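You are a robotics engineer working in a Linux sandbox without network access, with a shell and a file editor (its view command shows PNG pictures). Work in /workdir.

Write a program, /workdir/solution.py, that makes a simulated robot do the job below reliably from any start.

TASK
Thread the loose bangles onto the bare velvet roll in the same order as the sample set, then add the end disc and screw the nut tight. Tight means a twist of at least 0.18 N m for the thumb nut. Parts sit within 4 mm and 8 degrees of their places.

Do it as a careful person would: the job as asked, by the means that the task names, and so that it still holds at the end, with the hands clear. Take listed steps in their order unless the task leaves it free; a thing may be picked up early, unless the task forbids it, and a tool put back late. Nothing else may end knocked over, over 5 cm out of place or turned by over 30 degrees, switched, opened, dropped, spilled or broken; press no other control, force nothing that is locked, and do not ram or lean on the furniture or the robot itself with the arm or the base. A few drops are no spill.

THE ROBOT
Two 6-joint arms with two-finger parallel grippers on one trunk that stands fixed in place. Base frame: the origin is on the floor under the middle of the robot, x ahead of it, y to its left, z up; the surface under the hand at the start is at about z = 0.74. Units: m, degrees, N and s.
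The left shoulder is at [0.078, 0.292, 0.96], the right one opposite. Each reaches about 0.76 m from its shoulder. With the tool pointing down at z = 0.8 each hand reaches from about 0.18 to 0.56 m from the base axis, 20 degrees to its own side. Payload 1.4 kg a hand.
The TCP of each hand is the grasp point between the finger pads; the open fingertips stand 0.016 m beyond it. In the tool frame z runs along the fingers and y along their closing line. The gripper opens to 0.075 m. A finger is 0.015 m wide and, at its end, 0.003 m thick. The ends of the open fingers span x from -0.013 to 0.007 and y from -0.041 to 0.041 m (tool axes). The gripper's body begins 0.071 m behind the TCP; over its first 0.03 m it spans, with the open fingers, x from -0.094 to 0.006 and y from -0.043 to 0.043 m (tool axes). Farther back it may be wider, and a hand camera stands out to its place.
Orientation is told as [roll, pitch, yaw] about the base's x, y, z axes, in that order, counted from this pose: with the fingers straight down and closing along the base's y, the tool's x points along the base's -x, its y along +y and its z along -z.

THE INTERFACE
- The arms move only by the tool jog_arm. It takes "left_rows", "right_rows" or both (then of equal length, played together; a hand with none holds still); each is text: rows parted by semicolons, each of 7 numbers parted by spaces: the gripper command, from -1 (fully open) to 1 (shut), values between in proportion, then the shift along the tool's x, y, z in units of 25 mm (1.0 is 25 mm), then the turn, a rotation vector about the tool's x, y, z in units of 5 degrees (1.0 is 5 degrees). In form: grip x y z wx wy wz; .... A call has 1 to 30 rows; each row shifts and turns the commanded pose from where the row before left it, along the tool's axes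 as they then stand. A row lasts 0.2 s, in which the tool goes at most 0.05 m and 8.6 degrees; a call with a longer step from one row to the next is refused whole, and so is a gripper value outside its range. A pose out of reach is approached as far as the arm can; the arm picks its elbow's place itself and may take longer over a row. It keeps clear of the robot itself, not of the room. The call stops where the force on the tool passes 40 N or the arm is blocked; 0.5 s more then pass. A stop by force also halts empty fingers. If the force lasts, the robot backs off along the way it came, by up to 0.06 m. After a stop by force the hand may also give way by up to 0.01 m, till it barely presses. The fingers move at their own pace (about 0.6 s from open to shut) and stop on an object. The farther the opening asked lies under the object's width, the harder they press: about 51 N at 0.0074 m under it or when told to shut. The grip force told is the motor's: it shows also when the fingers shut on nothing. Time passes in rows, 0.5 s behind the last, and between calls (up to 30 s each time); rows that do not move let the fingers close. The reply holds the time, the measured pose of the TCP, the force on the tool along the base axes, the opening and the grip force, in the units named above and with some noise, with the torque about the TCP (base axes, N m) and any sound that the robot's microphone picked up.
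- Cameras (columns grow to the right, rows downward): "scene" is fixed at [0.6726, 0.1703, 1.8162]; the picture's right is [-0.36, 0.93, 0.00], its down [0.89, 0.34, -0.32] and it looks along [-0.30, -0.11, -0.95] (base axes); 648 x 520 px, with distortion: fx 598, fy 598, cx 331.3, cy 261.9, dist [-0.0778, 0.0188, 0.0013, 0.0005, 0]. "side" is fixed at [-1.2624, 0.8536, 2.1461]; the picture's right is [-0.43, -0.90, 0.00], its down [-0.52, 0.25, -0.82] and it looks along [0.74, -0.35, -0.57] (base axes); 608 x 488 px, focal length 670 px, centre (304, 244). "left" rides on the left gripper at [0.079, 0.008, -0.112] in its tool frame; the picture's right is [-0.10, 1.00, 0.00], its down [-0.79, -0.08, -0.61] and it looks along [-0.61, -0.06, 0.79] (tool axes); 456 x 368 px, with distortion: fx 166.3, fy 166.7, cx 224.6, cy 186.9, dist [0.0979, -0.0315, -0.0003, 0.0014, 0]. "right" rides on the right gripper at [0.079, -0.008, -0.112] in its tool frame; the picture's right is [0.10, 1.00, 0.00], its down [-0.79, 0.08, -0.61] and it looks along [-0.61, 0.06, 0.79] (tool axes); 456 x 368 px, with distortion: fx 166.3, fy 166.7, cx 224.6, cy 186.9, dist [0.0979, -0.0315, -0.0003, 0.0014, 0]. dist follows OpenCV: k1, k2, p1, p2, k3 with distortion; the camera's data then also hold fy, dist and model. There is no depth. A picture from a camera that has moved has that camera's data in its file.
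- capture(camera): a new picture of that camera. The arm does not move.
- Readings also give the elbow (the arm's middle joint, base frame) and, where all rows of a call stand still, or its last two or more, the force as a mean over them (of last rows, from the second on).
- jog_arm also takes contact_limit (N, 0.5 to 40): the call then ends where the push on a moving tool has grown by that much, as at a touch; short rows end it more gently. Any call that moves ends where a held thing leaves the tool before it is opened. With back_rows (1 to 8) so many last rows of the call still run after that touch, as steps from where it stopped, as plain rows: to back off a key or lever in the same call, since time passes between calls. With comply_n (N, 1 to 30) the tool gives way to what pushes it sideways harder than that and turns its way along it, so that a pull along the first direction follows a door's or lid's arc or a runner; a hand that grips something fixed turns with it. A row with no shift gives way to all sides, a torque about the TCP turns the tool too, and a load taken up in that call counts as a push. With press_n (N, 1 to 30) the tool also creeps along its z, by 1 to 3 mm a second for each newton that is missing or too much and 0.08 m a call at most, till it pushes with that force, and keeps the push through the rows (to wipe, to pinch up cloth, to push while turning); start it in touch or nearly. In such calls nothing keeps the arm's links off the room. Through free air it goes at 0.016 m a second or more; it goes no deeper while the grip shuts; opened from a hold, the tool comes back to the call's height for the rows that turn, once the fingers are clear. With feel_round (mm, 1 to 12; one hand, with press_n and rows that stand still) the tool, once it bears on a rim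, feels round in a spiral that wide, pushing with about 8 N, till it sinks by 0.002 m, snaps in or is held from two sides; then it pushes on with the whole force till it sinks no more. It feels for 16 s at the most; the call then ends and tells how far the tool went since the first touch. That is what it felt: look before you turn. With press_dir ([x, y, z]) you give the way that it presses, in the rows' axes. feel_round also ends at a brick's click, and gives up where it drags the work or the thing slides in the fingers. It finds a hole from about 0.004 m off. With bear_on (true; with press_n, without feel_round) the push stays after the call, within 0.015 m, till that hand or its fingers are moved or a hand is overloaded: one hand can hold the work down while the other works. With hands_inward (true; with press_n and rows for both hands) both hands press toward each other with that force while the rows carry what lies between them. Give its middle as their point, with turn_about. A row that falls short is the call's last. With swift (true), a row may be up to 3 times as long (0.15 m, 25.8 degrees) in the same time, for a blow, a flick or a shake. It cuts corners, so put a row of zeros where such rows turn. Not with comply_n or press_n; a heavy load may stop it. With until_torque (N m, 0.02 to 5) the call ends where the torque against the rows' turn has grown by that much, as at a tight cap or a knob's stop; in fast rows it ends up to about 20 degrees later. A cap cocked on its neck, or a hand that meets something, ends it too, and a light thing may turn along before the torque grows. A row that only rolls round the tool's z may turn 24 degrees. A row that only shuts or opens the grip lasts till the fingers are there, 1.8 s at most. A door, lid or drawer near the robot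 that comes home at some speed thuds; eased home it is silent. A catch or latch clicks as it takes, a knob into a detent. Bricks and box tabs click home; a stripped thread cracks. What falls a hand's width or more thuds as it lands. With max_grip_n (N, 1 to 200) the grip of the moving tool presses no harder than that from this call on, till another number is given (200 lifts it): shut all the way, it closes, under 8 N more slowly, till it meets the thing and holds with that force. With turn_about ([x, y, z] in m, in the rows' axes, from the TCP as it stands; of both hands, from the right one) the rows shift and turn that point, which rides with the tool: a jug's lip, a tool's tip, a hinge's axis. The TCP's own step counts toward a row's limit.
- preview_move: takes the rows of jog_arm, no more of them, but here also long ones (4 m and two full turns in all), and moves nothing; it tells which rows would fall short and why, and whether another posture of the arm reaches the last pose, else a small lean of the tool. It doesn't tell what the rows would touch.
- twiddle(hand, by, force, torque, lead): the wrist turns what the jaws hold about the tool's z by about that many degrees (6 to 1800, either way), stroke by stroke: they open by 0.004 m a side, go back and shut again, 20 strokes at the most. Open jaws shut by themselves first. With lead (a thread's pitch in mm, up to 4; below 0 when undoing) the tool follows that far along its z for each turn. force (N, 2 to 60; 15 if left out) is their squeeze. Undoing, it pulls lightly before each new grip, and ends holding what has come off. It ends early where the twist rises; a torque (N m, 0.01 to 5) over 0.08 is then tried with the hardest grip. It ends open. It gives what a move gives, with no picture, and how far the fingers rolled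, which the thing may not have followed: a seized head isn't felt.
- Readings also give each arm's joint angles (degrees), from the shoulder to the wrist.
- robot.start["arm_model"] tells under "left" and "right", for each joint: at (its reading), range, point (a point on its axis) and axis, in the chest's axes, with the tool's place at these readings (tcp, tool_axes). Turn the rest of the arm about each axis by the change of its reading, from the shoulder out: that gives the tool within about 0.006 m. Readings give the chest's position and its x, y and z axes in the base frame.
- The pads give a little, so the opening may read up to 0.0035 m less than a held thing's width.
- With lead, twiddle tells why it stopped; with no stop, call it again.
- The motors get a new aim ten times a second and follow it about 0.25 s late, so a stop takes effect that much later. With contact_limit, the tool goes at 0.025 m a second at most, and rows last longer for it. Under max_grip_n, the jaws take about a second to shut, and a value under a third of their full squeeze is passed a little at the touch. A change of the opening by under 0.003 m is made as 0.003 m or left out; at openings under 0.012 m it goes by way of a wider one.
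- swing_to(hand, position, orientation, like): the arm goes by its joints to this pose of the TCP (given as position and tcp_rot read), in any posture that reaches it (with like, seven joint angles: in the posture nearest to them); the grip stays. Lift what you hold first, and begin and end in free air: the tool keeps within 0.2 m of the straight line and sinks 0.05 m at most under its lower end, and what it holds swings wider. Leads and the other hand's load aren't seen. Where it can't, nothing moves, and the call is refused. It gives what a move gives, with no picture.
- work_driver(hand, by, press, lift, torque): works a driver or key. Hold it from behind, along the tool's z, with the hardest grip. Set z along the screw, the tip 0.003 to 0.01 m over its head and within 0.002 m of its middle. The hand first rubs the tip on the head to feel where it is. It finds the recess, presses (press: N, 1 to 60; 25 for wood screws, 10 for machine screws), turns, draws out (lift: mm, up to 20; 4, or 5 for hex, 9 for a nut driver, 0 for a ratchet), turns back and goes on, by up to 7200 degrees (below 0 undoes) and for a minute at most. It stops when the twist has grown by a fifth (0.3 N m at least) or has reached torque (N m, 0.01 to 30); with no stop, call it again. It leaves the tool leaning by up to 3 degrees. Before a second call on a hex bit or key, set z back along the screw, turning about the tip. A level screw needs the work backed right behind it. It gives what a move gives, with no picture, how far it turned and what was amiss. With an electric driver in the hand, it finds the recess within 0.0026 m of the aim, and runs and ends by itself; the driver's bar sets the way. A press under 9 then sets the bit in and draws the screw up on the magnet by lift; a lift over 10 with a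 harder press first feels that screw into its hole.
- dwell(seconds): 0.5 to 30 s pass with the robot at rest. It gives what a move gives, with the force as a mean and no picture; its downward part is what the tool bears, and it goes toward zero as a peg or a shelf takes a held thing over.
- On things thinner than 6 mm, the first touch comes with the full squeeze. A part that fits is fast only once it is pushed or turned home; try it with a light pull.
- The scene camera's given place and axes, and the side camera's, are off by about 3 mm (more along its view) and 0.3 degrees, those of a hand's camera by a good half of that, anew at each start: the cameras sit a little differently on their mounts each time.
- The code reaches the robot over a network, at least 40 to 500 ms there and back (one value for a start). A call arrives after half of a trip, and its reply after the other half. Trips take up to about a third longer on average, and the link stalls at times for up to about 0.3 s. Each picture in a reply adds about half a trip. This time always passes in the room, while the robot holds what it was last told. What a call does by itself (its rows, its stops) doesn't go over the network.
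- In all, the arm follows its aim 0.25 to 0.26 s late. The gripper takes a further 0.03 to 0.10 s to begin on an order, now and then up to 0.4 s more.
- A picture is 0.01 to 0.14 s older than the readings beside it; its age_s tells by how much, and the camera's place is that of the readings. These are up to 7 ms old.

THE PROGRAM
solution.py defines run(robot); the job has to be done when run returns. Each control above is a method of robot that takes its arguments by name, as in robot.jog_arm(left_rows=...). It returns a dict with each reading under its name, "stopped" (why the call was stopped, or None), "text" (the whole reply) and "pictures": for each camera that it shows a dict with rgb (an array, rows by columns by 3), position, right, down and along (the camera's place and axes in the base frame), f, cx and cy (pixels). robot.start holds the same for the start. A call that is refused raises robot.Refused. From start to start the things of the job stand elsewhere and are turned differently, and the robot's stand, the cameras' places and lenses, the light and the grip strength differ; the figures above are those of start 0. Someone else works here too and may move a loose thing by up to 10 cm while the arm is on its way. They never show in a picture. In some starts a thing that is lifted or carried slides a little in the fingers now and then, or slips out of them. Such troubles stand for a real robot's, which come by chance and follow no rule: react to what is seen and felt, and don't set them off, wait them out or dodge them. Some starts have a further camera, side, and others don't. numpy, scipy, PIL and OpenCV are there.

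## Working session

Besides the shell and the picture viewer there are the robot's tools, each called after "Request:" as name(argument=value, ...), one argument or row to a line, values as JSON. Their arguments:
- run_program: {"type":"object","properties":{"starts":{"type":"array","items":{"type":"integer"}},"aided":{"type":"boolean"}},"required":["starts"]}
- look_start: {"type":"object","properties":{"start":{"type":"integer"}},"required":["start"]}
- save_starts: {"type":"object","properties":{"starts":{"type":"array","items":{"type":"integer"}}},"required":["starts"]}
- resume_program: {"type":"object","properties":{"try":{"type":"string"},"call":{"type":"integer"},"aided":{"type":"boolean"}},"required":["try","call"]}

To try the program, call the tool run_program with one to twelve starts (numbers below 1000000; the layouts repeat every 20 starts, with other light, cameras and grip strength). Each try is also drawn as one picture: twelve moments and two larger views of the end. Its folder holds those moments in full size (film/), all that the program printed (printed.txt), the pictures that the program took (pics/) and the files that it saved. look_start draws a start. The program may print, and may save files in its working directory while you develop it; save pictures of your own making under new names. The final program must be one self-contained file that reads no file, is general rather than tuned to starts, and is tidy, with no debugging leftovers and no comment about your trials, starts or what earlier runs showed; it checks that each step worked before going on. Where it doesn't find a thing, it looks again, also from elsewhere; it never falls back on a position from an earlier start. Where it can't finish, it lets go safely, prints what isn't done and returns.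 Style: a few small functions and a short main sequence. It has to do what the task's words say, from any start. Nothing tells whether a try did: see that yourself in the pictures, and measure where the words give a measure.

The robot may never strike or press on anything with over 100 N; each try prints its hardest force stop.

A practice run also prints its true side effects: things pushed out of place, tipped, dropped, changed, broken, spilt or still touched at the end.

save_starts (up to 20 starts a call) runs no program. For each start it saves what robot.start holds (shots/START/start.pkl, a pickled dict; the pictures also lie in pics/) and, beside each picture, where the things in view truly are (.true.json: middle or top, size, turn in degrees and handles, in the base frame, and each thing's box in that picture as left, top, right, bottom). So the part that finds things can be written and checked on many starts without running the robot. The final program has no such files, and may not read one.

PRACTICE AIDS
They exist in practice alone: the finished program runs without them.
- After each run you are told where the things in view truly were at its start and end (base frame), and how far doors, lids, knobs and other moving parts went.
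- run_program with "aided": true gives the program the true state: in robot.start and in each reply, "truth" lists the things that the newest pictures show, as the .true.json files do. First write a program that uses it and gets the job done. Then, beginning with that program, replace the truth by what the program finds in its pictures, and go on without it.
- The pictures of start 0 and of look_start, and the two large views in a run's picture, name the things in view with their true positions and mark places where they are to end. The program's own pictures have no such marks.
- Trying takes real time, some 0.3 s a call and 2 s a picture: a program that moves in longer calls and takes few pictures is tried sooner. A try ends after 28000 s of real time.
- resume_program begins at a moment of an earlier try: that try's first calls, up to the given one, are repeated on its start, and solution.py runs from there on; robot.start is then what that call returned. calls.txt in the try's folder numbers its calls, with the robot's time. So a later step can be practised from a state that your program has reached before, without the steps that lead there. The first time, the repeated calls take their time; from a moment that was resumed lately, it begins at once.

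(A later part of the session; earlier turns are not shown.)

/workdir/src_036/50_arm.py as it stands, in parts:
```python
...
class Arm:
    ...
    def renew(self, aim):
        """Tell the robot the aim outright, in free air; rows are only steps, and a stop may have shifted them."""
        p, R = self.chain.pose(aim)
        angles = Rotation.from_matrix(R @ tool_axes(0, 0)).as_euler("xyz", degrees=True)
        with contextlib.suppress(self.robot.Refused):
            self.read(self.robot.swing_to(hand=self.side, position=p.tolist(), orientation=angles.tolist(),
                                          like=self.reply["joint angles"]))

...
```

Request:
run_program(
  starts=[1000,1001,1002,1003,1004,1005,1006,1007,1009,1010,1012,1016],
)

```text
start 1000: the program ran to its end; ended at 2517 s after 1173 calls; force stops 0; side effects: none; picture: runs/036_start1000/film.png
truly, at the start (base frame, m): bare bangle roll middle [0.375, 0.025, 0.841], turned -90.0 degrees; gold chain bangle middle [0.238, -0.109, 0.756], turned -123.0 degrees; teal silk bangle middle [0.321, 0.429, 0.746], turned 128.0 degrees; pearl bangle middle [0.352, -0.334, 0.753], turned -178.0 degrees; blue silk bangle middle [0.268, 0.146, 0.757], turned -173.0 degrees; green silk bangle middle [0.345, -0.18, 0.756], turned -90.0 degrees; broad ruby bangle middle [0.498, 0.164, 0.762], turned 31.0 degrees; green silk bangle middle [0.245, 0.325, 0.756], turned -90.0 degrees; blue silk bangle middle [0.395, -0.076, 0.757], turned -2.0 degrees; pearl bangle middle [0.361, 0.165, 0.756], turned 161.0 degrees; teal silk bangle middle [0.245, -0.275, 0.757], turned -90.0 degrees; gold chain bangle middle [0.24, 0.245, 0.756], turned 98.0 degrees; end disc middle [0.424, 0.319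, 0.756], turned 116.0 degrees; thumb nut middle [0.245, 0.025, 0.761], turned -90.0 degrees; sample bangle set middle [0.444, -0.19, 0.847], turned -90.0 degrees; bangle set board middle [0.345, 0.025, 0.745], turned -90.0 degrees
truly, at the end (base frame, m): bare bangle roll middle [0.372, 0.029, 0.841], turned -95.0 degrees; gold chain bangle middle [0.371, 0.029, 0.778], turned -78.0 degrees; teal silk bangle middle [0.372, 0.029, 0.789], turned 57.0 degrees; pearl bangle middle [0.372, 0.03, 0.876], turned -62.0 degrees; blue silk bangle middle [0.372, 0.029, 0.81], turned 155.0 degrees; green silk bangle middle [0.371, 0.03, 0.855], turned -66.0 degrees; broad ruby bangle middle [0.372, 0.03, 0.838], turned -8.0 degrees; green silk bangle middle [0.372, 0.029, 0.821], turned 155.0 degrees; blue silk bangle middle [0.372, 0.029, 0.865], turned 72.0 degrees; pearl bangle middle [0.373, 0.03, 0.799], turned 142.0 degrees; teal silk bangle middle [0.372, 0.03, 0.887], turned -53.0 degrees; gold chain bangle middle [0.372, 0.03, 0.898], turned 121.0 degrees; end disc middle [0.372, 0.03, 0.918], turned -174.0 degrees; thumb nut middle [0.372, 0.029, 0.933], turned -34.0 degrees
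the pearl part has turned in the fingers; trying again
The set is threaded and the nut is tight.

start 1001: the program ran to its end; ended at 2229 s after 1153 calls; force stops 0; side effects: none; picture: runs/036_start1001/film.png
truly, at the start (base frame, m): bare bangle roll middle [0.397, 0.064, 0.841], turned -113.0 degrees; gold chain bangle middle [0.212, -0.189, 0.756], turned 35.0 degrees; teal silk bangle middle [0.357, 0.311, 0.757], turned -91.0 degrees; pearl bangle middle [0.335, -0.355, 0.751], turned -168.0 degrees; blue silk bangle middle [0.214, 0.1, 0.757], turned -89.0 degrees; green silk bangle middle [0.206, 0.009, 0.756], turned -179.0 degrees; broad ruby bangle middle [0.506, 0.214, 0.762], turned 28.0 degrees; green silk bangle middle [0.44, 0.422, 0.745], turned -100.0 degrees; blue silk bangle middle [0.329, -0.155, 0.757], turned -74.0 degrees; pearl bangle middle [0.355, 0.216, 0.756], turned -91.0 degrees; teal silk bangle middle [0.213, -0.286, 0.757], turned 0.0 degrees; gold chain bangle middle [0.212, 0.237, 0.756], turned 70.0 degrees; end disc middle [0.34, 0.424, 0.745], turned -73.0 degrees; thumb nut middle [0.278, -0.007, 0.761], turned -74.0 degrees; sample bangle set middle [0.446, -0.206, 0.847], turned -91.0 degrees; bangle set board middle [0.351, 0.011, 0.745], turned -91.0 degrees
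truly, at the end (base frame, m): bare bangle roll middle [0.398, 0.066, 0.841], turned -124.0 degrees; gold chain bangle middle [0.397, 0.067, 0.898], turned 2.0 degrees; teal silk bangle middle [0.398, 0.067, 0.789], turned -138.0 degrees; pearl bangle middle [0.397, 0.067, 0.876], turned -110.0 degrees; blue silk bangle middle [0.397, 0.067, 0.865], turned 159.0 degrees; green silk bangle middle [0.397, 0.066, 0.855], turned 48.0 degrees; broad ruby bangle middle [0.398, 0.066, 0.838], turned -17.0 degrees; green silk bangle middle [0.398, 0.066, 0.821], turned -158.0 degrees; blue silk bangle middle [0.397, 0.066, 0.81], turned -86.0 degrees; pearl bangle middle [0.399, 0.067, 0.799], turned -116.0 degrees; teal silk bangle middle [0.397, 0.067, 0.887], turned 16.0 degrees; gold chain bangle middle [0.397, 0.066, 0.778], turned -65.0 degrees; end disc middle [0.398, 0.067, 0.918], turned -141.0 degrees; thumb nut middle [0.398, 0.066, 0.933], turned -48.0 degrees
The set is threaded and the nut is tight.

start 1002: the program ran to its end; ended at 1908 s after 1078 calls; force stops 0; side effects: none; picture: runs/036_start1002/film.png
truly, at the start (base frame, m): bare bangle roll middle [0.389, 0.029, 0.841], turned 85.0 degrees; gold chain bangle middle [0.245, -0.23, 0.756], turned -90.0 degrees; teal silk bangle middle [0.23, 0.372, 0.746], turned -103.0 degrees; pearl bangle middle [0.443, -0.404, 0.749], turned -17.0 degrees; blue silk bangle middle [0.209, 0.034, 0.757], turned -25.0 degrees; green silk bangle middle [0.327, -0.213, 0.756], turned 6.0 degrees; broad ruby bangle middle [0.543, 0.236, 0.752], turned 117.0 degrees; green silk bangle middle [0.245, 0.275, 0.756], turned -90.0 degrees; blue silk bangle middle [0.276, -0.131, 0.757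], turned -176.0 degrees; pearl bangle middle [0.345, 0.18, 0.756], turned -90.0 degrees; teal silk bangle middle [0.234, -0.36, 0.757], turned 81.0 degrees; gold chain bangle middle [0.245, 0.18, 0.756], turned -90.0 degrees; end disc middle [0.331, 0.348, 0.751], turned 136.0 degrees; thumb nut middle [0.326, -0.065, 0.761], turned 84.0 degrees; sample bangle set middle [0.444, -0.24, 0.847], turned -90.0 degrees; bangle set board middle [0.345, -0.025, 0.745], turned -90.0 degrees
truly, at the end (base frame, m): bare bangle roll middle [0.39, 0.029, 0.841], turned 61.0 degrees; gold chain bangle middle [0.389, 0.029, 0.898], turned -142.0 degrees; teal silk bangle middle [0.39, 0.029, 0.789], turned 32.0 degrees; pearl bangle middle [0.39, 0.029, 0.876], turned 19.0 degrees; blue silk bangle middle [0.389, 0.029, 0.865], turned -29.0 degrees; green silk bangle middle [0.39, 0.029, 0.821], turned 45.0 degrees; broad ruby bangle middle [0.39, 0.03, 0.838], turned 62.0 degrees; green silk bangle middle [0.39, 0.029, 0.855], turned -119.0 degrees; blue silk bangle middle [0.39, 0.03, 0.81], turned -156.0 degrees; pearl bangle middle [0.39, 0.03, 0.799], turned -135.0 degrees; teal silk bangle middle [0.389, 0.029, 0.887], turned -134.0 degrees; gold chain bangle middle [0.391, 0.029, 0.778], turned -158.0 degrees; end disc middle [0.391, 0.029, 0.918], turned 42.0 degrees; thumb nut middle [0.39, 0.029, 0.933], turned 115.0 degrees; bangle set board middle [0.345, -0.025, 0.745], turned -90.0 degrees; sample bangle set middle [0.443, -0.24, 0.847], turned -90.0 degrees
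The set is threaded and the nut is tight.

start 1003: the program ran to its end; ended at 1810 s after 916 calls; force stops 0; side effects: none; picture: runs/036_start1003/film.png
truly, at the start (base frame, m): bare bangle roll middle [0.528, -0.065, 0.841], turned -89.0 degrees; gold chain bangle middle [0.377, -0.235, 0.756], turned 166.0 degrees; teal silk bangle middle [0.406, 0.323, 0.746], turned -72.0 degrees; pearl bangle middle [0.502, -0.366, 0.756], turned -89.0 degrees; blue silk bangle middle [0.359, -0.138, 0.757], turned -133.0 degrees; green silk bangle middle [0.501, -0.271, 0.756], turned -89.0 degrees; broad ruby bangle middle [0.587, 0.063, 0.763], turned 163.0 degrees; green silk bangle middle [0.393, 0.233, 0.756], turned -89.0 degrees; blue silk bangle middle [0.496, 0.05, 0.757], turned -3.0 degrees; pearl bangle middle [0.523, 0.164, 0.756], turned -52.0 degrees; teal silk bangle middle [0.349, -0.38, 0.755], turned 88.0 degrees; gold chain bangle middle [0.388, 0.057, 0.756], turned 98.0 degrees; end disc middle [0.576, 0.271, 0.756], turned -22.0 degrees; thumb nut middle [0.411, -0.025, 0.761], turned -116.0 degrees; bangle set board middle [0.498, -0.066, 0.745], turned -89.0 degrees; sample bangle set middle [0.6, -0.279, 0.847], turned -89.0 degrees
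truly, at the end (base frame, m): bare bangle roll middle [0.528, -0.066, 0.841], turned -89.0 degrees; gold chain bangle middle [0.529, -0.065, 0.778], turned 174.0 degrees; teal silk bangle middle [0.528, -0.065, 0.887], turned -130.0 degrees; pearl bangle middle [0.528, -0.066, 0.799], turned -75.0 degrees; blue silk bangle middle [0.528, -0.066, 0.81], turned -136.0 degrees; green silk bangle middle [0.528, -0.065, 0.821], turned -52.0 degrees; broad ruby bangle middle [0.527, -0.066, 0.838], turned 139.0 degrees; green silk bangle middle [0.529, -0.066, 0.855], turned -134.0 degrees; blue silk bangle middle [0.529, -0.066, 0.865], turned -5.0 degrees; pearl bangle middle [0.529, -0.066, 0.876], turned -102.0 degrees; teal silk bangle middle [0.528, -0.066, 0.789], turned 144.0 degrees; gold chain bangle middle [0.527, -0.065, 0.898], turned 74.0 degrees; end disc middle [0.527, -0.065, 0.918], turned -71.0 degrees; thumb nut middle [0.528, -0.066, 0.94], turned -105.0 degrees
a pose is out of reach; trying again
a pose is out of reach; trying again
a pose is out of reach; trying again
a pose is out of reach; trying again
a pose is out of reach; trying again
Not finished: the nut does not come tight. On the roll: gold, teal, pearl, blue, green, ruby, green, blue, pearl, teal, gold, disc, nut; the nut is not tight.

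start 1004: the program ran to its end; ended at 1202 s after 540 calls; force stops 0; side effects: none; picture: runs/036_start1004/film.png
truly, at the start (base frame, m): bare bangle roll middle [0.375, 0.075, 0.841], turned -90.0 degrees; gold chain bangle middle [0.236, -0.128, 0.756], turned -177.0 degrees; teal silk bangle middle [0.347, 0.416, 0.757], turned -86.0 degrees; pearl bangle middle [0.407, -0.291, 0.752], turned -95.0 degrees; blue silk bangle middle [0.302, 0.194, 0.757], turned 3.0 degrees; green silk bangle middle [0.203, 0.047, 0.756], turned -88.0 degrees; broad ruby bangle middle [0.445, 0.244, 0.763], turned 119.0 degrees; green silk bangle middle [0.232, 0.472, 0.745], turned -109.0 degrees; blue silk bangle middle [0.245, -0.035, 0.757], turned -90.0 degrees; pearl bangle middle [0.325, 0.306, 0.756], turned -169.0 degrees; teal silk bangle middle [0.207, -0.222, 0.757], turned -55.0 degrees; gold chain bangle middle [0.245, 0.28, 0.756], turned -90.0 degrees; end disc middle [0.443, 0.473, 0.745], turned 92.0 degrees; thumb nut middle [0.318, -0.018, 0.761], turned 65.0 degrees; sample bangle set middle [0.444, -0.14, 0.847], turned -90.0 degrees; bangle set board middle [0.345, 0.075, 0.745], turned -90.0 degrees
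truly, at the end (base frame, m): bare bangle roll middle [0.375, 0.075, 0.841], turned -90.0 degrees; gold chain bangle middle [0.236, -0.128, 0.756], turned -177.0 degrees; teal silk bangle middle [0.375, 0.075, 0.789], turned -151.0 degrees; pearl bangle middle [0.407, -0.291, 0.752], turned -95.0 degrees; blue silk bangle middle [0.375, 0.075, 0.81], turned 19.0 degrees; green silk bangle middle [0.203, 0.047, 0.756], turned -88.0 degrees; broad ruby bangle middle [0.375, 0.075, 0.838], turned 90.0 degrees; green silk bangle middle [0.374, 0.075, 0.821], turned 137.0 degrees; blue silk bangle middle [0.245, -0.035, 0.757], turned -90.0 degrees; pearl bangle middle [0.375, 0.075, 0.799], turned 117.0 degrees; teal silk bangle middle [0.207, -0.222, 0.757], turned -55.0 degrees; gold chain bangle middle [0.375, 0.075, 0.778], turned -78.0 degrees; end disc middle [0.443, 0.473, 0.745], turned 92.0 degrees; thumb nut middle [0.318, -0.018, 0.761], turned 65.0 degrees
the green part is not in the fingers; trying again
the green part is not where it was; trying again
the green part is not where it was; trying again
the green part is not where it was; trying again
the green part is not where it was; trying again
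the green part is not where it was; trying again
the green part is not where it was; trying again
the green part is not where it was; trying again
the green part is not where it was; trying again
the green part is not where it was; trying again
Not finished: the green part does not get onto the roll. On the roll: gold, teal, pearl, blue, green, ruby; the nut is not tight.

start 1005: the program ran to its end; ended at 1865 s after 1072 calls; force stops 0; side effects: none; picture: runs/036_start1005/film.png
truly, at the start (base frame, m): bare bangle roll middle [0.369, -0.036, 0.841], turned 47.0 degrees; gold chain bangle middle [0.207, -0.211, 0.756], turned -1.0 degrees; teal silk bangle middle [0.249, 0.422, 0.746], turned 94.0 degrees; pearl bangle middle [0.336, -0.329, 0.756], turned -59.0 degrees; blue silk bangle middle [0.23, 0.127, 0.757], turned -90.0 degrees; green silk bangle middle [0.308, -0.21, 0.756], turned -180.0 degrees; broad ruby bangle middle [0.488, 0.113, 0.76], turned 174.0 degrees; green silk bangle middle [0.378, 0.294, 0.756], turned -110.0 degrees; blue silk bangle middle [0.231, -0.093, 0.757], turned -90.0 degrees; pearl bangle middle [0.315, 0.144, 0.756], turned -20.0 degrees; teal silk bangle middle [0.224, -0.309, 0.757], turned -24.0 degrees; gold chain bangle middle [0.216, 0.225, 0.756], turned -11.0 degrees; end disc middle [0.399, 0.421, 0.745], turned 175.0 degrees; thumb nut middle [0.231, 0.017, 0.761], turned -90.0 degrees; sample bangle set middle [0.431, -0.197, 0.847], turned -90.0 degrees; bangle set board middle [0.331, 0.017, 0.745], turned -90.0 degrees
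truly, at the end (base frame, m): bare bangle roll middle [0.367, -0.037, 0.841], turned 45.0 degrees; gold chain bangle middle [0.367, -0.037, 0.778], turned 84.0 degrees; teal silk bangle middle [0.366, -0.038, 0.789], turned 93.0 degrees; pearl bangle middle [0.367, -0.037, 0.876], turned -13.0 degrees; blue silk bangle middle [0.367, -0.038, 0.81], turned 144.0 degrees; green silk bangle middle [0.367, -0.037, 0.855], turned -162.0 degrees; broad ruby bangle middle [0.367, -0.037, 0.838], turned 113.0 degrees; green silk bangle middle [0.367, -0.038, 0.821], turned -156.0 degrees; blue silk bangle middle [0.367, -0.038, 0.865], turned -115.0 degrees; pearl bangle middle [0.367, -0.037, 0.799], turned -40.0 degrees; teal silk bangle middle [0.367, -0.037, 0.887], turned 147.0 degrees; gold chain bangle middle [0.367, -0.037, 0.898], turned 24.0 degrees; end disc middle [0.366, -0.038, 0.918], turned 105.0 degrees; thumb nut middle [0.367, -0.037, 0.933], turned -49.0 degrees
The set is threaded and the nut is tight.

start 1006: the program ran to its end; ended at 4218 s after 1809 calls; force stops 0; side effects: none; picture: runs/036_start1006/film.png
truly, at the start (base frame, m): bare bangle roll middle [0.381, -0.059, 0.841], turned -135.0 degrees; gold chain bangle middle [0.263, -0.206, 0.756], turned -91.0 degrees; teal silk bangle middle [0.365, 0.368, 0.746], turned -130.0 degrees; pearl bangle middle [0.386, -0.386, 0.751], turned -121.0 degrees; blue silk bangle middle [0.219, 0.052, 0.757], turned 163.0 degrees; green silk bangle middle [0.343, -0.219, 0.756], turned -89.0 degrees; broad ruby bangle middle [0.498, 0.152, 0.76], turned 44.0 degrees; green silk bangle middle [0.323, 0.261, 0.756], turned -135.0 degrees; blue silk bangle middle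 [0.205, -0.079, 0.757], turned -81.0 degrees; pearl bangle middle [0.326, 0.127, 0.756], turned 159.0 degrees; teal silk bangle middle [0.244, -0.315, 0.757], turned -89.0 degrees; gold chain bangle middle [0.236, 0.19, 0.756], turned -89.0 degrees; end disc middle [0.438, 0.278, 0.756], turned 12.0 degrees; thumb nut middle [0.24, -0.015, 0.761], turned -89.0 degrees; bangle set board middle [0.34, -0.014, 0.745], turned -89.0 degrees; sample bangle set middle [0.442, -0.227, 0.847], turned -89.0 degrees
truly, at the end (base frame, m): bare bangle roll middle [0.379, -0.064, 0.841], turned -146.0 degrees; gold chain bangle middle [0.379, -0.064, 0.778], turned -80.0 degrees; teal silk bangle middle [0.379, -0.064, 0.887], turned 82.0 degrees; pearl bangle middle [0.379, -0.064, 0.876], turned -71.0 degrees; blue silk bangle middle [0.379, -0.063, 0.81], turned 64.0 degrees; green silk bangle middle [0.379, -0.063, 0.855], turned -58.0 degrees; broad ruby bangle middle [0.379, -0.064, 0.838], turned -18.0 degrees; green silk bangle middle [0.379, -0.064, 0.821], turned -174.0 degrees; blue silk bangle middle [0.379, -0.063, 0.865], turned -23.0 degrees; pearl bangle middle [0.38, -0.063, 0.799], turned 133.0 degrees; teal silk bangle middle [0.38, -0.064, 0.789], turned 159.0 degrees; gold chain bangle middle [0.379, -0.064, 0.898], turned 70.0 degrees; end disc middle [0.378, -0.064, 0.918], turned -46.0 degrees; thumb nut middle [0.379, -0.064, 0.933], turned 174.0 degrees; sample bangle set middle [0.441, -0.228, 0.847], turned -89.0 degrees
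the hand does not get to the teal part; trying again
the gold part cannot be centred over the roll; trying again
The set is threaded and the nut is tight.

start 1007: the program ran to its end; ended at 2789 s after 1436 calls; force stops 0; side effects: none; picture: runs/036_start1007/film.png
truly, at the start (base frame, m): bare bangle roll middle [0.495, -0.164, 0.841], turned 151.0 degrees; gold chain bangle middle [0.345, -0.33, 0.756], turned -90.0 degrees; teal silk bangle middle [0.508, 0.268, 0.746], turned 118.0 degrees; pearl bangle middle [0.511, -0.525, 0.745], turned -94.0 degrees; blue silk bangle middle [0.308, -0.045, 0.757], turned -126.0 degrees; green silk bangle middle [0.439, -0.376, 0.756], turned -8.0 degrees; broad ruby bangle middle [0.563, -0.006, 0.763], turned 26.0 degrees; green silk bangle middle [0.409, 0.266, 0.745], turned 84.0 degrees; blue silk bangle middle [0.367, -0.244, 0.757], turned -177.0 degrees; pearl bangle middle [0.432, -0.009, 0.756], turned -27.0 degrees; teal silk bangle middle [0.326, -0.428, 0.757], turned 72.0 degrees; gold chain bangle middle [0.345, 0.08, 0.756], turned -90.0 degrees; end disc middle [0.545, 0.175, 0.756], turned -90.0 degrees; thumb nut middle [0.384, -0.145, 0.761], turned 15.0 degrees; sample bangle set middle [0.544, -0.34, 0.847], turned -90.0 degrees; bangle set board middle [0.445, -0.125, 0.745], turned -90.0 degrees
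truly, at the end (base frame, m): bare bangle roll middle [0.493, -0.158, 0.841], turned 140.0 degrees; gold chain bangle middle [0.492, -0.159, 0.898], turned -79.0 degrees; teal silk bangle middle [0.493, -0.158, 0.789], turned 49.0 degrees; pearl bangle middle [0.492, -0.158, 0.876], turned -63.0 degrees; blue silk bangle middle [0.492, -0.158, 0.865], turned 119.0 degrees; green silk bangle middle [0.493, -0.158, 0.821], turned -19.0 degrees; broad ruby bangle middle [0.492, -0.159, 0.838], turned 2.0 degrees; green silk bangle middle [0.492, -0.158, 0.855], turned 81.0 degrees; blue silk bangle middle [0.493, -0.158, 0.81], turned 178.0 degrees; pearl bangle middle [0.492, -0.159, 0.799], turned -57.0 degrees; teal silk bangle middle [0.492, -0.158, 0.887], turned 169.0 degrees; gold chain bangle middle [0.492, -0.159, 0.778], turned -129.0 degrees; end disc middle [0.492, -0.158, 0.918], turned -168.0 degrees; thumb nut middle [0.493, -0.158, 0.933], turned -27.0 degrees
the teal part is not in the fingers; trying again
the green part is not in the fingers; trying again
the blue part is not in the fingers; trying again
the nut part is not in the fingers; trying again
the right arm stopped: it would meet the robot or leave its reach; trying again
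The set is threaded and the nut is tight.

start 1009: the program ran to its end; ended at 1830 s after 1036 calls; force stops 0; side effects: none; picture: runs/036_start1009/film.png
truly, at the start (base frame, m): bare bangle roll middle [0.425, -0.022, 0.841], turned -90.0 degrees; gold chain bangle middle [0.292, -0.154, 0.756], turned -33.0 degrees; teal silk bangle middle [0.406, 0.297, 0.757], turned 92.0 degrees; pearl bangle middle [0.396, -0.398, 0.75], turned 89.0 degrees; blue silk bangle middle [0.274, 0.004, 0.757], turned -105.0 degrees; green silk bangle middle [0.382, -0.199, 0.756], turned -93.0 degrees; broad ruby bangle middle [0.503, 0.138, 0.763], turned -77.0 degrees; green silk bangle middle [0.294, 0.319, 0.756], turned -125.0 degrees; blue silk bangle middle [0.309, 0.1, 0.757], turned 5.0 degrees; pearl bangle middle [0.394, 0.183, 0.756], turned -90.0 degrees; teal silk bangle middle [0.295, -0.356, 0.757], turned -55.0 degrees; gold chain bangle middle [0.294, 0.182, 0.756], turned -90.0 degrees; end disc middle [0.493, 0.279, 0.756], turned -90.0 degrees; thumb nut middle [0.329, -0.069, 0.761], turned 43.0 degrees; bangle set board middle [0.395, -0.022, 0.745], turned -90.0 degrees; sample bangle set middle [0.496, -0.236, 0.847], turned -90.0 degrees
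truly, at the end (base frame, m): bare bangle roll middle [0.423, -0.022, 0.841], turned -94.0 degrees; gold chain bangle middle [0.423, -0.023, 0.898], turned -63.0 degrees; teal silk bangle middle [0.423, -0.022, 0.789], turned 58.0 degrees; pearl bangle middle [0.423, -0.022, 0.876], turned 137.0 degrees; blue silk bangle middle [0.424, -0.022, 0.865], turned -139.0 degrees; green silk bangle middle [0.424, -0.022, 0.821], turned -44.0 degrees; broad ruby bangle middle [0.423, -0.022, 0.838], turned -103.0 degrees; green silk bangle middle [0.423, -0.022, 0.855], turned 130.0 degrees; blue silk bangle middle [0.423, -0.022, 0.81], turned -20.0 degrees; pearl bangle middle [0.424, -0.023, 0.799], turned -125.0 degrees; teal silk bangle middle [0.423, -0.022, 0.887], turned 25.0 degrees; gold chain bangle middle [0.423, -0.021, 0.778], turned -122.0 degrees; end disc middle [0.423, -0.022, 0.918], turned -123.0 degrees; thumb nut middle [0.423, -0.022, 0.933], turned 48.0 degrees
The set is threaded and the nut is tight.

start 1010: the program ran to its end; ended at 2401 s after 1245 calls; force stops 0; side effects: none; picture: runs/036_start1010/film.png
truly, at the start (base frame, m): bare bangle roll middle [0.525, -0.075, 0.841], turned -90.0 degrees; gold chain bangle middle [0.372, -0.293, 0.756], turned 170.0 degrees; teal silk bangle middle [0.55, 0.322, 0.746], turned 7.0 degrees; pearl bangle middle [0.561, -0.414, 0.756], turned 168.0 degrees; blue silk bangle middle [0.354, -0.016, 0.757], turned 91.0 degrees; green silk bangle middle [0.481, -0.282, 0.756], turned -67.0 degrees; broad ruby bangle middle [0.638, -0.048, 0.763], turned -41.0 degrees; green silk bangle middle [0.406, 0.235, 0.756], turned 8.0 degrees; blue silk bangle middle [0.395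, -0.185, 0.757], turned -90.0 degrees; pearl bangle middle [0.502, 0.099, 0.756], turned -54.0 degrees; teal silk bangle middle [0.377, -0.428, 0.756], turned -87.0 degrees; gold chain bangle middle [0.352, 0.144, 0.756], turned 167.0 degrees; end disc middle [0.596, 0.2, 0.756], turned 82.0 degrees; thumb nut middle [0.419, -0.078, 0.761], turned -36.0 degrees; bangle set board middle [0.495, -0.075, 0.745], turned -90.0 degrees; sample bangle set middle [0.594, -0.29, 0.847], turned -90.0 degrees
truly, at the end (base frame, m): bare bangle roll middle [0.521, -0.063, 0.841], turned -105.0 degrees; gold chain bangle middle [0.521, -0.063, 0.898], turned -180.0 degrees; teal silk bangle middle [0.521, -0.062, 0.887], turned -79.0 degrees; pearl bangle middle [0.52, -0.063, 0.799], turned -174.0 degrees; blue silk bangle middle [0.521, -0.062, 0.81], turned 54.0 degrees; green silk bangle middle [0.521, -0.062, 0.821], turned -61.0 degrees; broad ruby bangle middle [0.522, -0.063, 0.838], turned -64.0 degrees; green silk bangle middle [0.521, -0.062, 0.855], turned -65.0 degrees; blue silk bangle middle [0.521, -0.063, 0.865], turned -95.0 degrees; pearl bangle middle [0.521, -0.062, 0.876], turned -88.0 degrees; teal silk bangle middle [0.521, -0.063, 0.789], turned 3.0 degrees; gold chain bangle middle [0.522, -0.063, 0.778], turned 114.0 degrees; end disc middle [0.521, -0.064, 0.918], turned 37.0 degrees; thumb nut middle [0.521, -0.063, 0.933], turned -40.0 degrees
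The set is threaded and the nut is tight.

start 1012: the program ran to its end; ended at 2436 s after 1143 calls; force stops 0; side effects: none; picture: runs/036_start1012/film.png
truly, at the start (base frame, m): bare bangle roll middle [0.468, 0.082, 0.841], turned 123.0 degrees; gold chain bangle middle [0.457, -0.084, 0.756], turned 15.0 degrees; teal silk bangle middle [0.456, 0.424, 0.746], turned -111.0 degrees; pearl bangle middle [0.511, -0.331, 0.754], turned 175.0 degrees; blue silk bangle middle [0.303, 0.098, 0.757], turned -114.0 degrees; green silk bangle middle [0.442, -0.184, 0.756], turned -90.0 degrees; broad ruby bangle middle [0.639, 0.281, 0.752], turned 12.0 degrees; green silk bangle middle [0.344, 0.389, 0.751], turned 127.0 degrees; blue silk bangle middle [0.342, -0.089, 0.757], turned -90.0 degrees; pearl bangle middle [0.444, 0.226, 0.756], turned -90.0 degrees; teal silk bangle middle [0.305, -0.224, 0.757], turned 91.0 degrees; gold chain bangle middle [0.311, 0.249, 0.756], turned 155.0 degrees; end disc middle [0.548, 0.306, 0.756], turned -104.0 degrees; thumb nut middle [0.361, -0.002, 0.761], turned 75.0 degrees; bangle set board middle [0.443, 0.021, 0.745], turned -90.0 degrees; sample bangle set middle [0.54, -0.195, 0.847], turned -90.0 degrees
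truly, at the end (base frame, m): bare bangle roll middle [0.468, 0.083, 0.841], turned 118.0 degrees; gold chain bangle middle [0.468, 0.084, 0.898], turned 24.0 degrees; teal silk bangle middle [0.468, 0.083, 0.789], turned -163.0 degrees; pearl bangle middle [0.469, 0.083, 0.876], turned 177.0 degrees; blue silk bangle middle [0.468, 0.083, 0.865], turned -98.0 degrees; green silk bangle middle [0.468, 0.083, 0.821], turned -98.0 degrees; broad ruby bangle middle [0.468, 0.083, 0.838], turned -20.0 degrees; green silk bangle middle [0.468, 0.083, 0.855], turned 11.0 degrees; blue silk bangle middle [0.468, 0.083, 0.81], turned -71.0 degrees; pearl bangle middle [0.468, 0.084, 0.799], turned -111.0 degrees; teal silk bangle middle [0.468, 0.083, 0.887], turned 122.0 degrees; gold chain bangle middle [0.468, 0.084, 0.778], turned 162.0 degrees; end disc middle [0.468, 0.084, 0.918], turned -139.0 degrees; thumb nut middle [0.468, 0.083, 0.933], turned 102.0 degrees
the green part is not in the fingers; trying again
the pearl part is not in the fingers; trying again
The set is threaded and the nut is tight.

start 1016: the program ran to its end; ended at 2910 s after 1363 calls; force stops 0; side effects: none; picture: runs/036_start1016/film.png
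truly, at the start (base frame, m): bare bangle roll middle [0.49, -0.037, 0.841], turned -150.0 degrees; gold chain bangle middle [0.345, -0.18, 0.756], turned -90.0 degrees; teal silk bangle middle [0.404, 0.424, 0.746], turned -72.0 degrees; pearl bangle middle [0.479, -0.325, 0.755], turned -44.0 degrees; blue silk bangle middle [0.471, 0.131, 0.757], turned -155.0 degrees; green silk bangle middle [0.445, -0.18, 0.756], turned -90.0 degrees; broad ruby bangle middle [0.607, 0.148, 0.759], turned 5.0 degrees; green silk bangle middle [0.323, 0.335, 0.756], turned 94.0 degrees; blue silk bangle middle [0.345, -0.085, 0.757], turned -90.0 degrees; pearl bangle middle [0.446, 0.27, 0.756], turned 0.0 degrees; teal silk bangle middle [0.324, -0.32, 0.757], turned 18.0 degrees; gold chain bangle middle [0.328, 0.191, 0.756], turned -139.0 degrees; end disc middle [0.535, 0.376, 0.755], turned -10.0 degrees; thumb nut middle [0.373, 0.044, 0.761], turned -149.0 degrees; bangle set board middle [0.445, 0.025, 0.745], turned -90.0 degrees; sample bangle set middle [0.544, -0.19, 0.847], turned -90.0 degrees
truly, at the end (base frame, m): bare bangle roll middle [0.497, -0.04, 0.841], turned -164.0 degrees; gold chain bangle middle [0.498, -0.04, 0.778], turned -82.0 degrees; teal silk bangle middle [0.497, -0.04, 0.789], turned -147.0 degrees; pearl bangle middle [0.497, -0.04, 0.876], turned 2.0 degrees; blue silk bangle middle [0.498, -0.04, 0.865], turned 172.0 degrees; green silk bangle middle [0.497, -0.041, 0.855], turned -56.0 degrees; broad ruby bangle middle [0.496, -0.041, 0.838], turned -21.0 degrees; green silk bangle middle [0.496, -0.041, 0.821], turned -4.0 degrees; blue silk bangle middle [0.498, -0.041, 0.81], turned -120.0 degrees; pearl bangle middle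 [0.497, -0.041, 0.799], turned -60.0 degrees; teal silk bangle middle [0.498, -0.041, 0.887], turned 85.0 degrees; gold chain bangle middle [0.498, -0.04, 0.898], turned -177.0 degrees; end disc middle [0.498, -0.041, 0.918], turned -113.0 degrees; thumb nut middle [0.497, -0.041, 0.933], turned -163.0 degrees
the pearl part is not in the fingers; trying again
The set is threaded and the nut is tight.
```

```bash
cd /workdir && ls runs/036_start1004/pics | wc -l && ls runs/036_start1004/pics | tail -8 && cat runs/036_start1004/pics/$(ls runs/036_start1004/pics | grep json | tail -1) && grep -c capture runs/036_start1004/calls.txt && tail -150 runs/036_start1004/calls.txt | tr '\n' ';' | sed 's/jog_arm/j/g; s/capture/C/g; s/swing_to/S/g; s/ s / /g'; echo; tail -90 runs/036_start1003/calls.txt | tr '\n' ';' | sed 's/jog_arm/j/g; s/capture/C/g; s/swing_to/S/g; s/ s / /g'
```

```text
302
571_left.json
571_left.png
574_left.json
574_left.png
582_left.json
582_left.png
585_left.json
585_left.png
{"position": [0.1394, 0.0773, 0.9139], "right": [0.4718, 0.8804, -0.048], "down": [0.7638, -0.3809, 0.5211], "along": [0.4405, -0.2825, -0.8521], "f": 166.3, "cx": 224.6, "cy": 186.9, "fy": 166.7, "dist": [0.0979, -0.0315, -0.0003, 0.0014, 0], "model": "radial", "age_s": 0.041}147
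391 808.8 j;392 809.6 S;393 809.7 C;394 816.3 j;395 820.8 j;396 825.1 j;397 825.9 S;398 826.0 C;399 831.0 j;400 831.8 S;401 831.8 C;402 836.0 j;403 836.8 S;404 836.9 C;405 839.9 j;406 840.7 S;407 840.8 C;408 846.2 j;409 847.0 S;410 847.0 C;411 850.0 j;412 850.8 S;413 850.9 C;414 856.8 j;415 857.5 S;416 857.6 C;417 862.2 j;418 863.0 S;419 863.0 C;420 899.7 j;421 904.5 j;422 911.0 j;423 913.1 j;424 913.9 S;425 916.9 j;426 916.9 C;427 926.2 j;428 927.0 S;429 930.2 j;430 932.1 j;431 932.2 C;432 933.2 j;433 934.2 j;434 941.1 j;435 941.8 S;436 945.2 j;437 945.3 C;438 951.3 j;439 953.2 j;440 953.3 C;441 954.3 j;442 955.3 j;443 962.8 j;444 963.5 S;445 966.5 j;446 966.6 C;447 970.4 j;448 972.4 j;449 972.5 C;450 973.5 j;451 974.5 j;452 982.0 j;453 984.5 j;454 985.3 S;455 985.4 C;456 990.4 j;457 991.2 S;458 991.2 C;459 995.8 j;460 996.6 S;461 996.7 C;462 1000.0 j;463 1000.8 S;464 1000.9 C;465 1005.9 j;466 1006.6 S;467 1006.7 C;468 1009.7 j;469 1010.5 S;470 1010.5 C;471 1016.5 j;472 1017.3 S;473 1017.4 C;474 1022.2 j;475 1023.0 S;476 1023.0 C;477 1029.7 j;478 1033.6 j;479 1037.4 j;480 1038.2 S;481 1038.2 C;482 1043.5 j;483 1044.2 S;484 1044.3 C;485 1049.2 j;486 1050.0 S;487 1050.1 C;488 1053.3 j;489 1054.0 S;490 1054.1 C;491 1059.1 j;492 1059.9 S;493 1060.0 C;494 1063.0 j;495 1063.7 S;496 1063.8 C;497 1069.6 j;498 1070.4 S;499 1070.5 C;500 1075.1 j;501 1075.8 S;502 1075.9 C;503 1112.5 j;504 1116.9 j;505 1123.5 j;506 1125.5 j;507 1126.2 S;508 1129.2 j;509 1129.3 C;510 1137.7 j;511 1138.5 S;512 1141.8 j;513 1143.8 j;514 1143.8 C;515 1144.8 j;516 1145.8 j;517 1152.6 j;518 1153.4 S;519 1156.8 j;520 1156.9 C;521 1161.0 j;522 1163.0 j;523 1163.0 C;524 1164.0 j;525 1165.0 j;526 1172.3 j;527 1173.3 j;528 1174.1 S;529 1177.1 j;530 1177.1 C;531 1182.7 j;532 1184.7 j;533 1184.7 C;534 1185.7 j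;535 1186.7 j;536 1187.7 j;537 1188.7 j;538 1195.2 j;539 1200.2 j;540 1202.4 j;
827 1635.2 j;828 1636.4 j;829 1643.0 j;830 1644.0 j;831 1644.7 S;832 1646.9 j;833 1646.9 C;834 1653.3 j;835 1654.1 S;836 1656.3 j;837 1656.4 C;838 1658.3 j;839 1659.4 j;840 1659.5 C;841 1661.7 j;842 1662.6 j;843 1664.5 j;844 1666.1 j;845 1667.4 j;846 1668.9 j;847 1670.1 j;848 1671.3 j;849 1672.8 j;850 1674.8 j;851 1681.3 j;852 1683.8 j;853 1683.8 C;854 1684.8 j;855 1686.0 j;856 1692.8 j;857 1693.9 j;858 1694.7 S;859 1696.9 j;860 1696.9 C;861 1703.3 j;862 1704.1 S;863 1706.2 j;864 1706.3 C;865 1708.0 j;866 1709.2 j;867 1709.2 C;868 1711.4 j;869 1712.4 j;870 1713.5 j;871 1720.2 j;872 1722.0 j;873 1722.7 S;874 1724.9 j;875 1724.9 C;876 1731.5 j;877 1732.4 j;878 1733.1 S;879 1735.3 j;880 1735.3 C;881 1737.2 j;882 1738.3 j;883 1738.3 C;884 1740.6 j;885 1741.5 j;886 1742.7 j;887 1749.4 j;888 1752.0 j;889 1752.8 S;890 1754.9 j;891 1755.0 C;892 1761.5 j;893 1762.6 j;894 1763.4 S;895 1765.5 j;896 1765.6 C;897 1767.2 j;898 1768.4 j;899 1768.4 C;900 1770.6 j;901 1771.6 j;902 1772.7 j;903 1779.6 j;904 1781.4 j;905 1782.2 S;906 1784.3 j;907 1784.4 C;908 1791.0 j;909 1791.8 S;910 1793.9 j;911 1794.0 C;912 1795.2 j;913 1796.2 j;914 1798.3 j;915 1805.0 j;916 1809.7 j;
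```

```bash
cd /workdir && rm -f view/*.png && ls runs/036_start1004/pics | grep png | tail -62 | tr '\n' ' ' && python3 - <<'EOF'
import glob,cv2,numpy as np
F=sorted(glob.glob('runs/036_start1004/pics/*.png'))
ims=[]
for f in F[-6:]:
    im=cv2.imread(f); cv2.putText(im,f.split('/')[-1],(3,14),0,.5,(0,255,255),1); ims.append(im)
cv2.imwrite('view/a.png',np.vstack([np.hstack(ims[:3]),np.hstack(ims[3:])]))
EOF
```

```text
345_left.png 348_left.png 350_left.png 353_left.png 358_left.png 367_left.png 368_right.png 371_left.png 372_right.png 375_left.png 376_right.png 379_right.png 385_left.png 391_left.png 397_left.png 400_left.png 407_left.png 410_left.png 416_left.png 419_left.png 422_left.png 425_left.png 428_left.png 432_left.png 435_left.png 438_left.png 443_right.png 446_right.png 449_right.png 453_right.png 456_right.png 459_right.png 462_right.png 465_right.png 473_left.png 478_left.png 484_left.png 488_left.png 494_left.png 497_left.png 503_left.png 506_left.png 509_left.png 512_left.png 516_left.png 519_left.png 522_left.png 525_left.png 530_right.png 533_right.png 536_right.png 539_right.png 543_right.png 546_right.png 549_right.png 552_right.png 560_left.png 565_left.png 571_left.png 574_left.png 582_left.png 585_left.png 
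```

View /workdir/view/a.png

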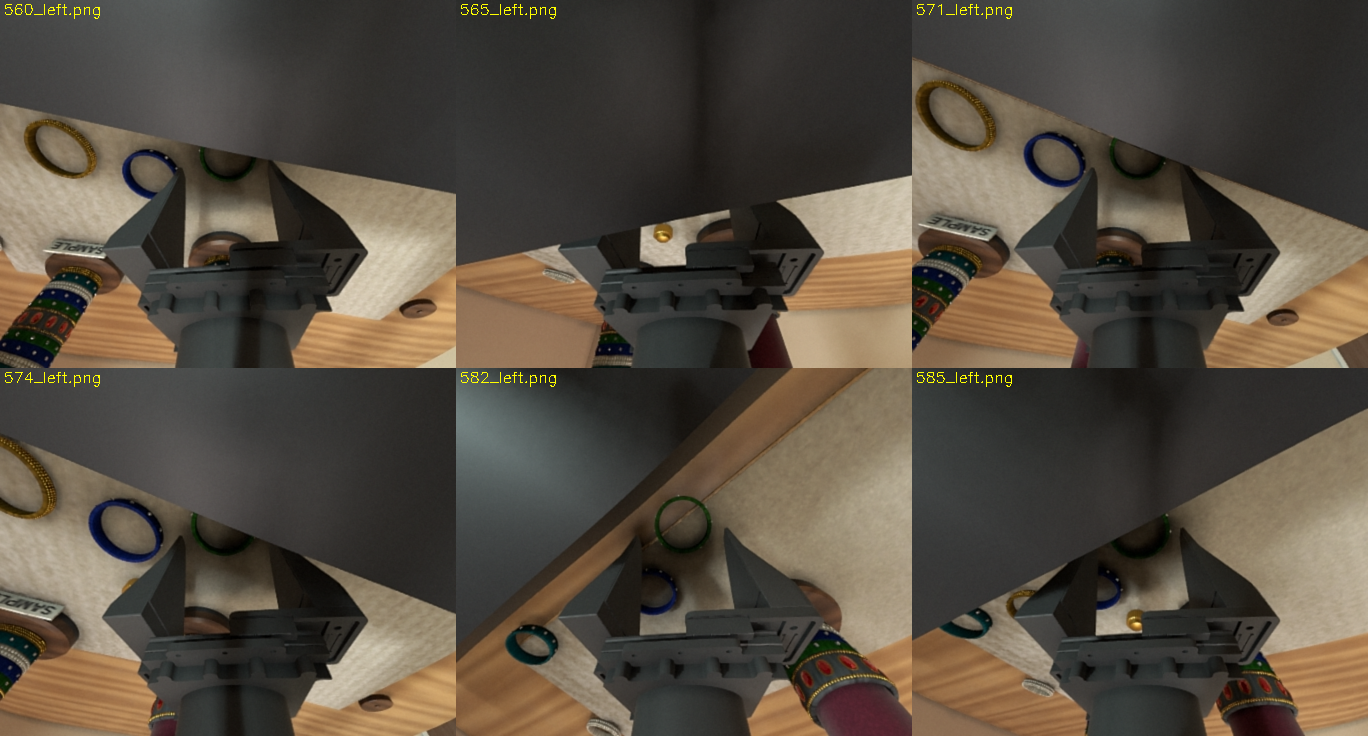

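```bash
cd /workdir && rm -f view/*.png && cat > dev/pp.py <<'EOF'
import glob,cv2,numpy as np,sys
run=sys.argv[1]; ims=[]
for n in sys.argv[2:]:
    f=glob.glob(f'runs/{run}/pics/{int(n):03d}_*.png')[0]
    im=cv2.imread(f); cv2.putText(im,f.split('/')[-1],(3,14),0,.5,(0,255,255),1); ims.append(im)
while len(ims)%3: ims.append(ims[0]*0)
cv2.imwrite('view/a.png',np.vstack([np.hstack(ims[i:i+3]) for i in range(0,len(ims),3)]))
EOF
python3 dev/pp.py 036_start1004 385 391 397 400 407 410; ls runs/036_start1004/pics | grep png | sed -n '68,90p' | tr '\n' ' '; sed -n '335,392p' runs/036_start1004/calls.txt | tr '\n' ';' | sed 's/jog_arm/j/g; s/capture/C/g; s/swing_to/S/g; s/ s / /g'
```

```text
265_left.png 266_right.png 269_right.png 277_left.png 280_left.png 282_left.png 285_left.png 290_left.png 298_left.png 301_left.png 303_left.png 307_left.png 313_left.png 323_left.png 324_right.png 327_left.png 328_right.png 330_left.png 331_right.png 334_left.png 335_right.png 338_right.png 345_left.png 335 686.7 j;336 688.7 j;337 688.7 C;338 696.7 j;339 698.9 j;340 703.0 j;341 703.8 S;342 706.8 j;343 706.9 C;344 715.3 j;345 716.1 S;346 719.1 j;347 721.0 j;348 721.1 C;349 722.1 j;350 723.1 j;351 730.0 j;352 730.8 S;353 734.2 j;354 734.3 C;355 739.6 j;356 741.5 j;357 741.6 C;358 742.6 j;359 743.6 j;360 751.0 j;361 751.8 S;362 754.8 j;363 754.9 C;364 758.5 j;365 760.5 j;366 760.6 C;367 761.6 j;368 762.6 j;369 770.0 j;370 771.8 j;371 772.6 S;372 772.7 C;373 777.3 j;374 778.1 S;375 778.1 C;376 782.2 j;377 782.9 S;378 783.0 C;379 786.0 j;380 786.8 S;381 786.8 C;382 792.0 j;383 792.8 S;384 792.9 C;385 796.1 j;386 796.9 S;387 797.0 C;388 803.0 j;389 803.8 S;390 803.9 C;391 808.8 j;392 809.6 S;
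```

View /workdir/view/a.png

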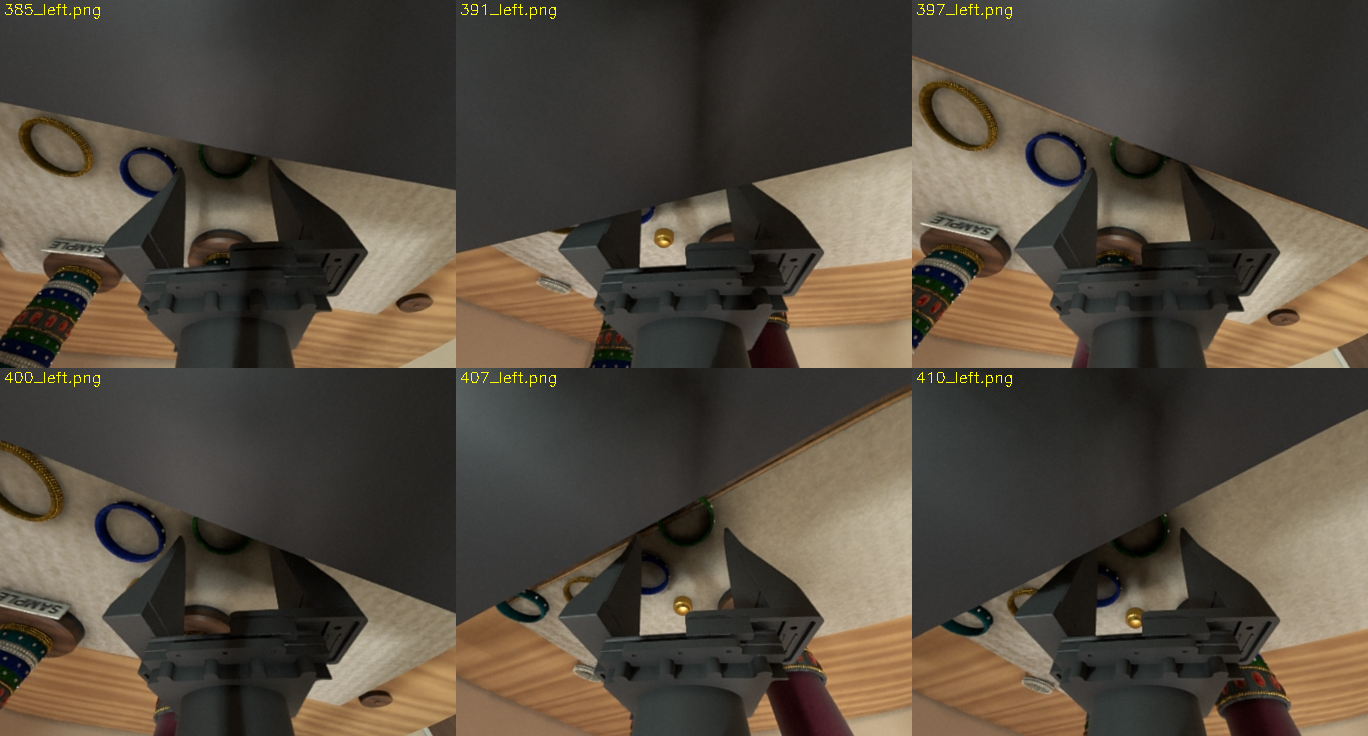

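Request:
save_starts(
  starts=[1003,1004,1006,1007],
)

```text
shots/1003: start.pkl, pics/000_scene.true.json, pics/000_right.true.json, pics/000_left.true.json, pics/000_side.true.json
shots/1004: start.pkl, pics/000_scene.true.json, pics/000_right.true.json, pics/000_left.true.json, pics/000_side.true.json
shots/1006: start.pkl, pics/000_scene.true.json, pics/000_right.true.json, pics/000_left.true.json, pics/000_side.true.json
shots/1007: start.pkl, pics/000_scene.true.json, pics/000_right.true.json, pics/000_left.true.json, pics/000_side.true.json
```

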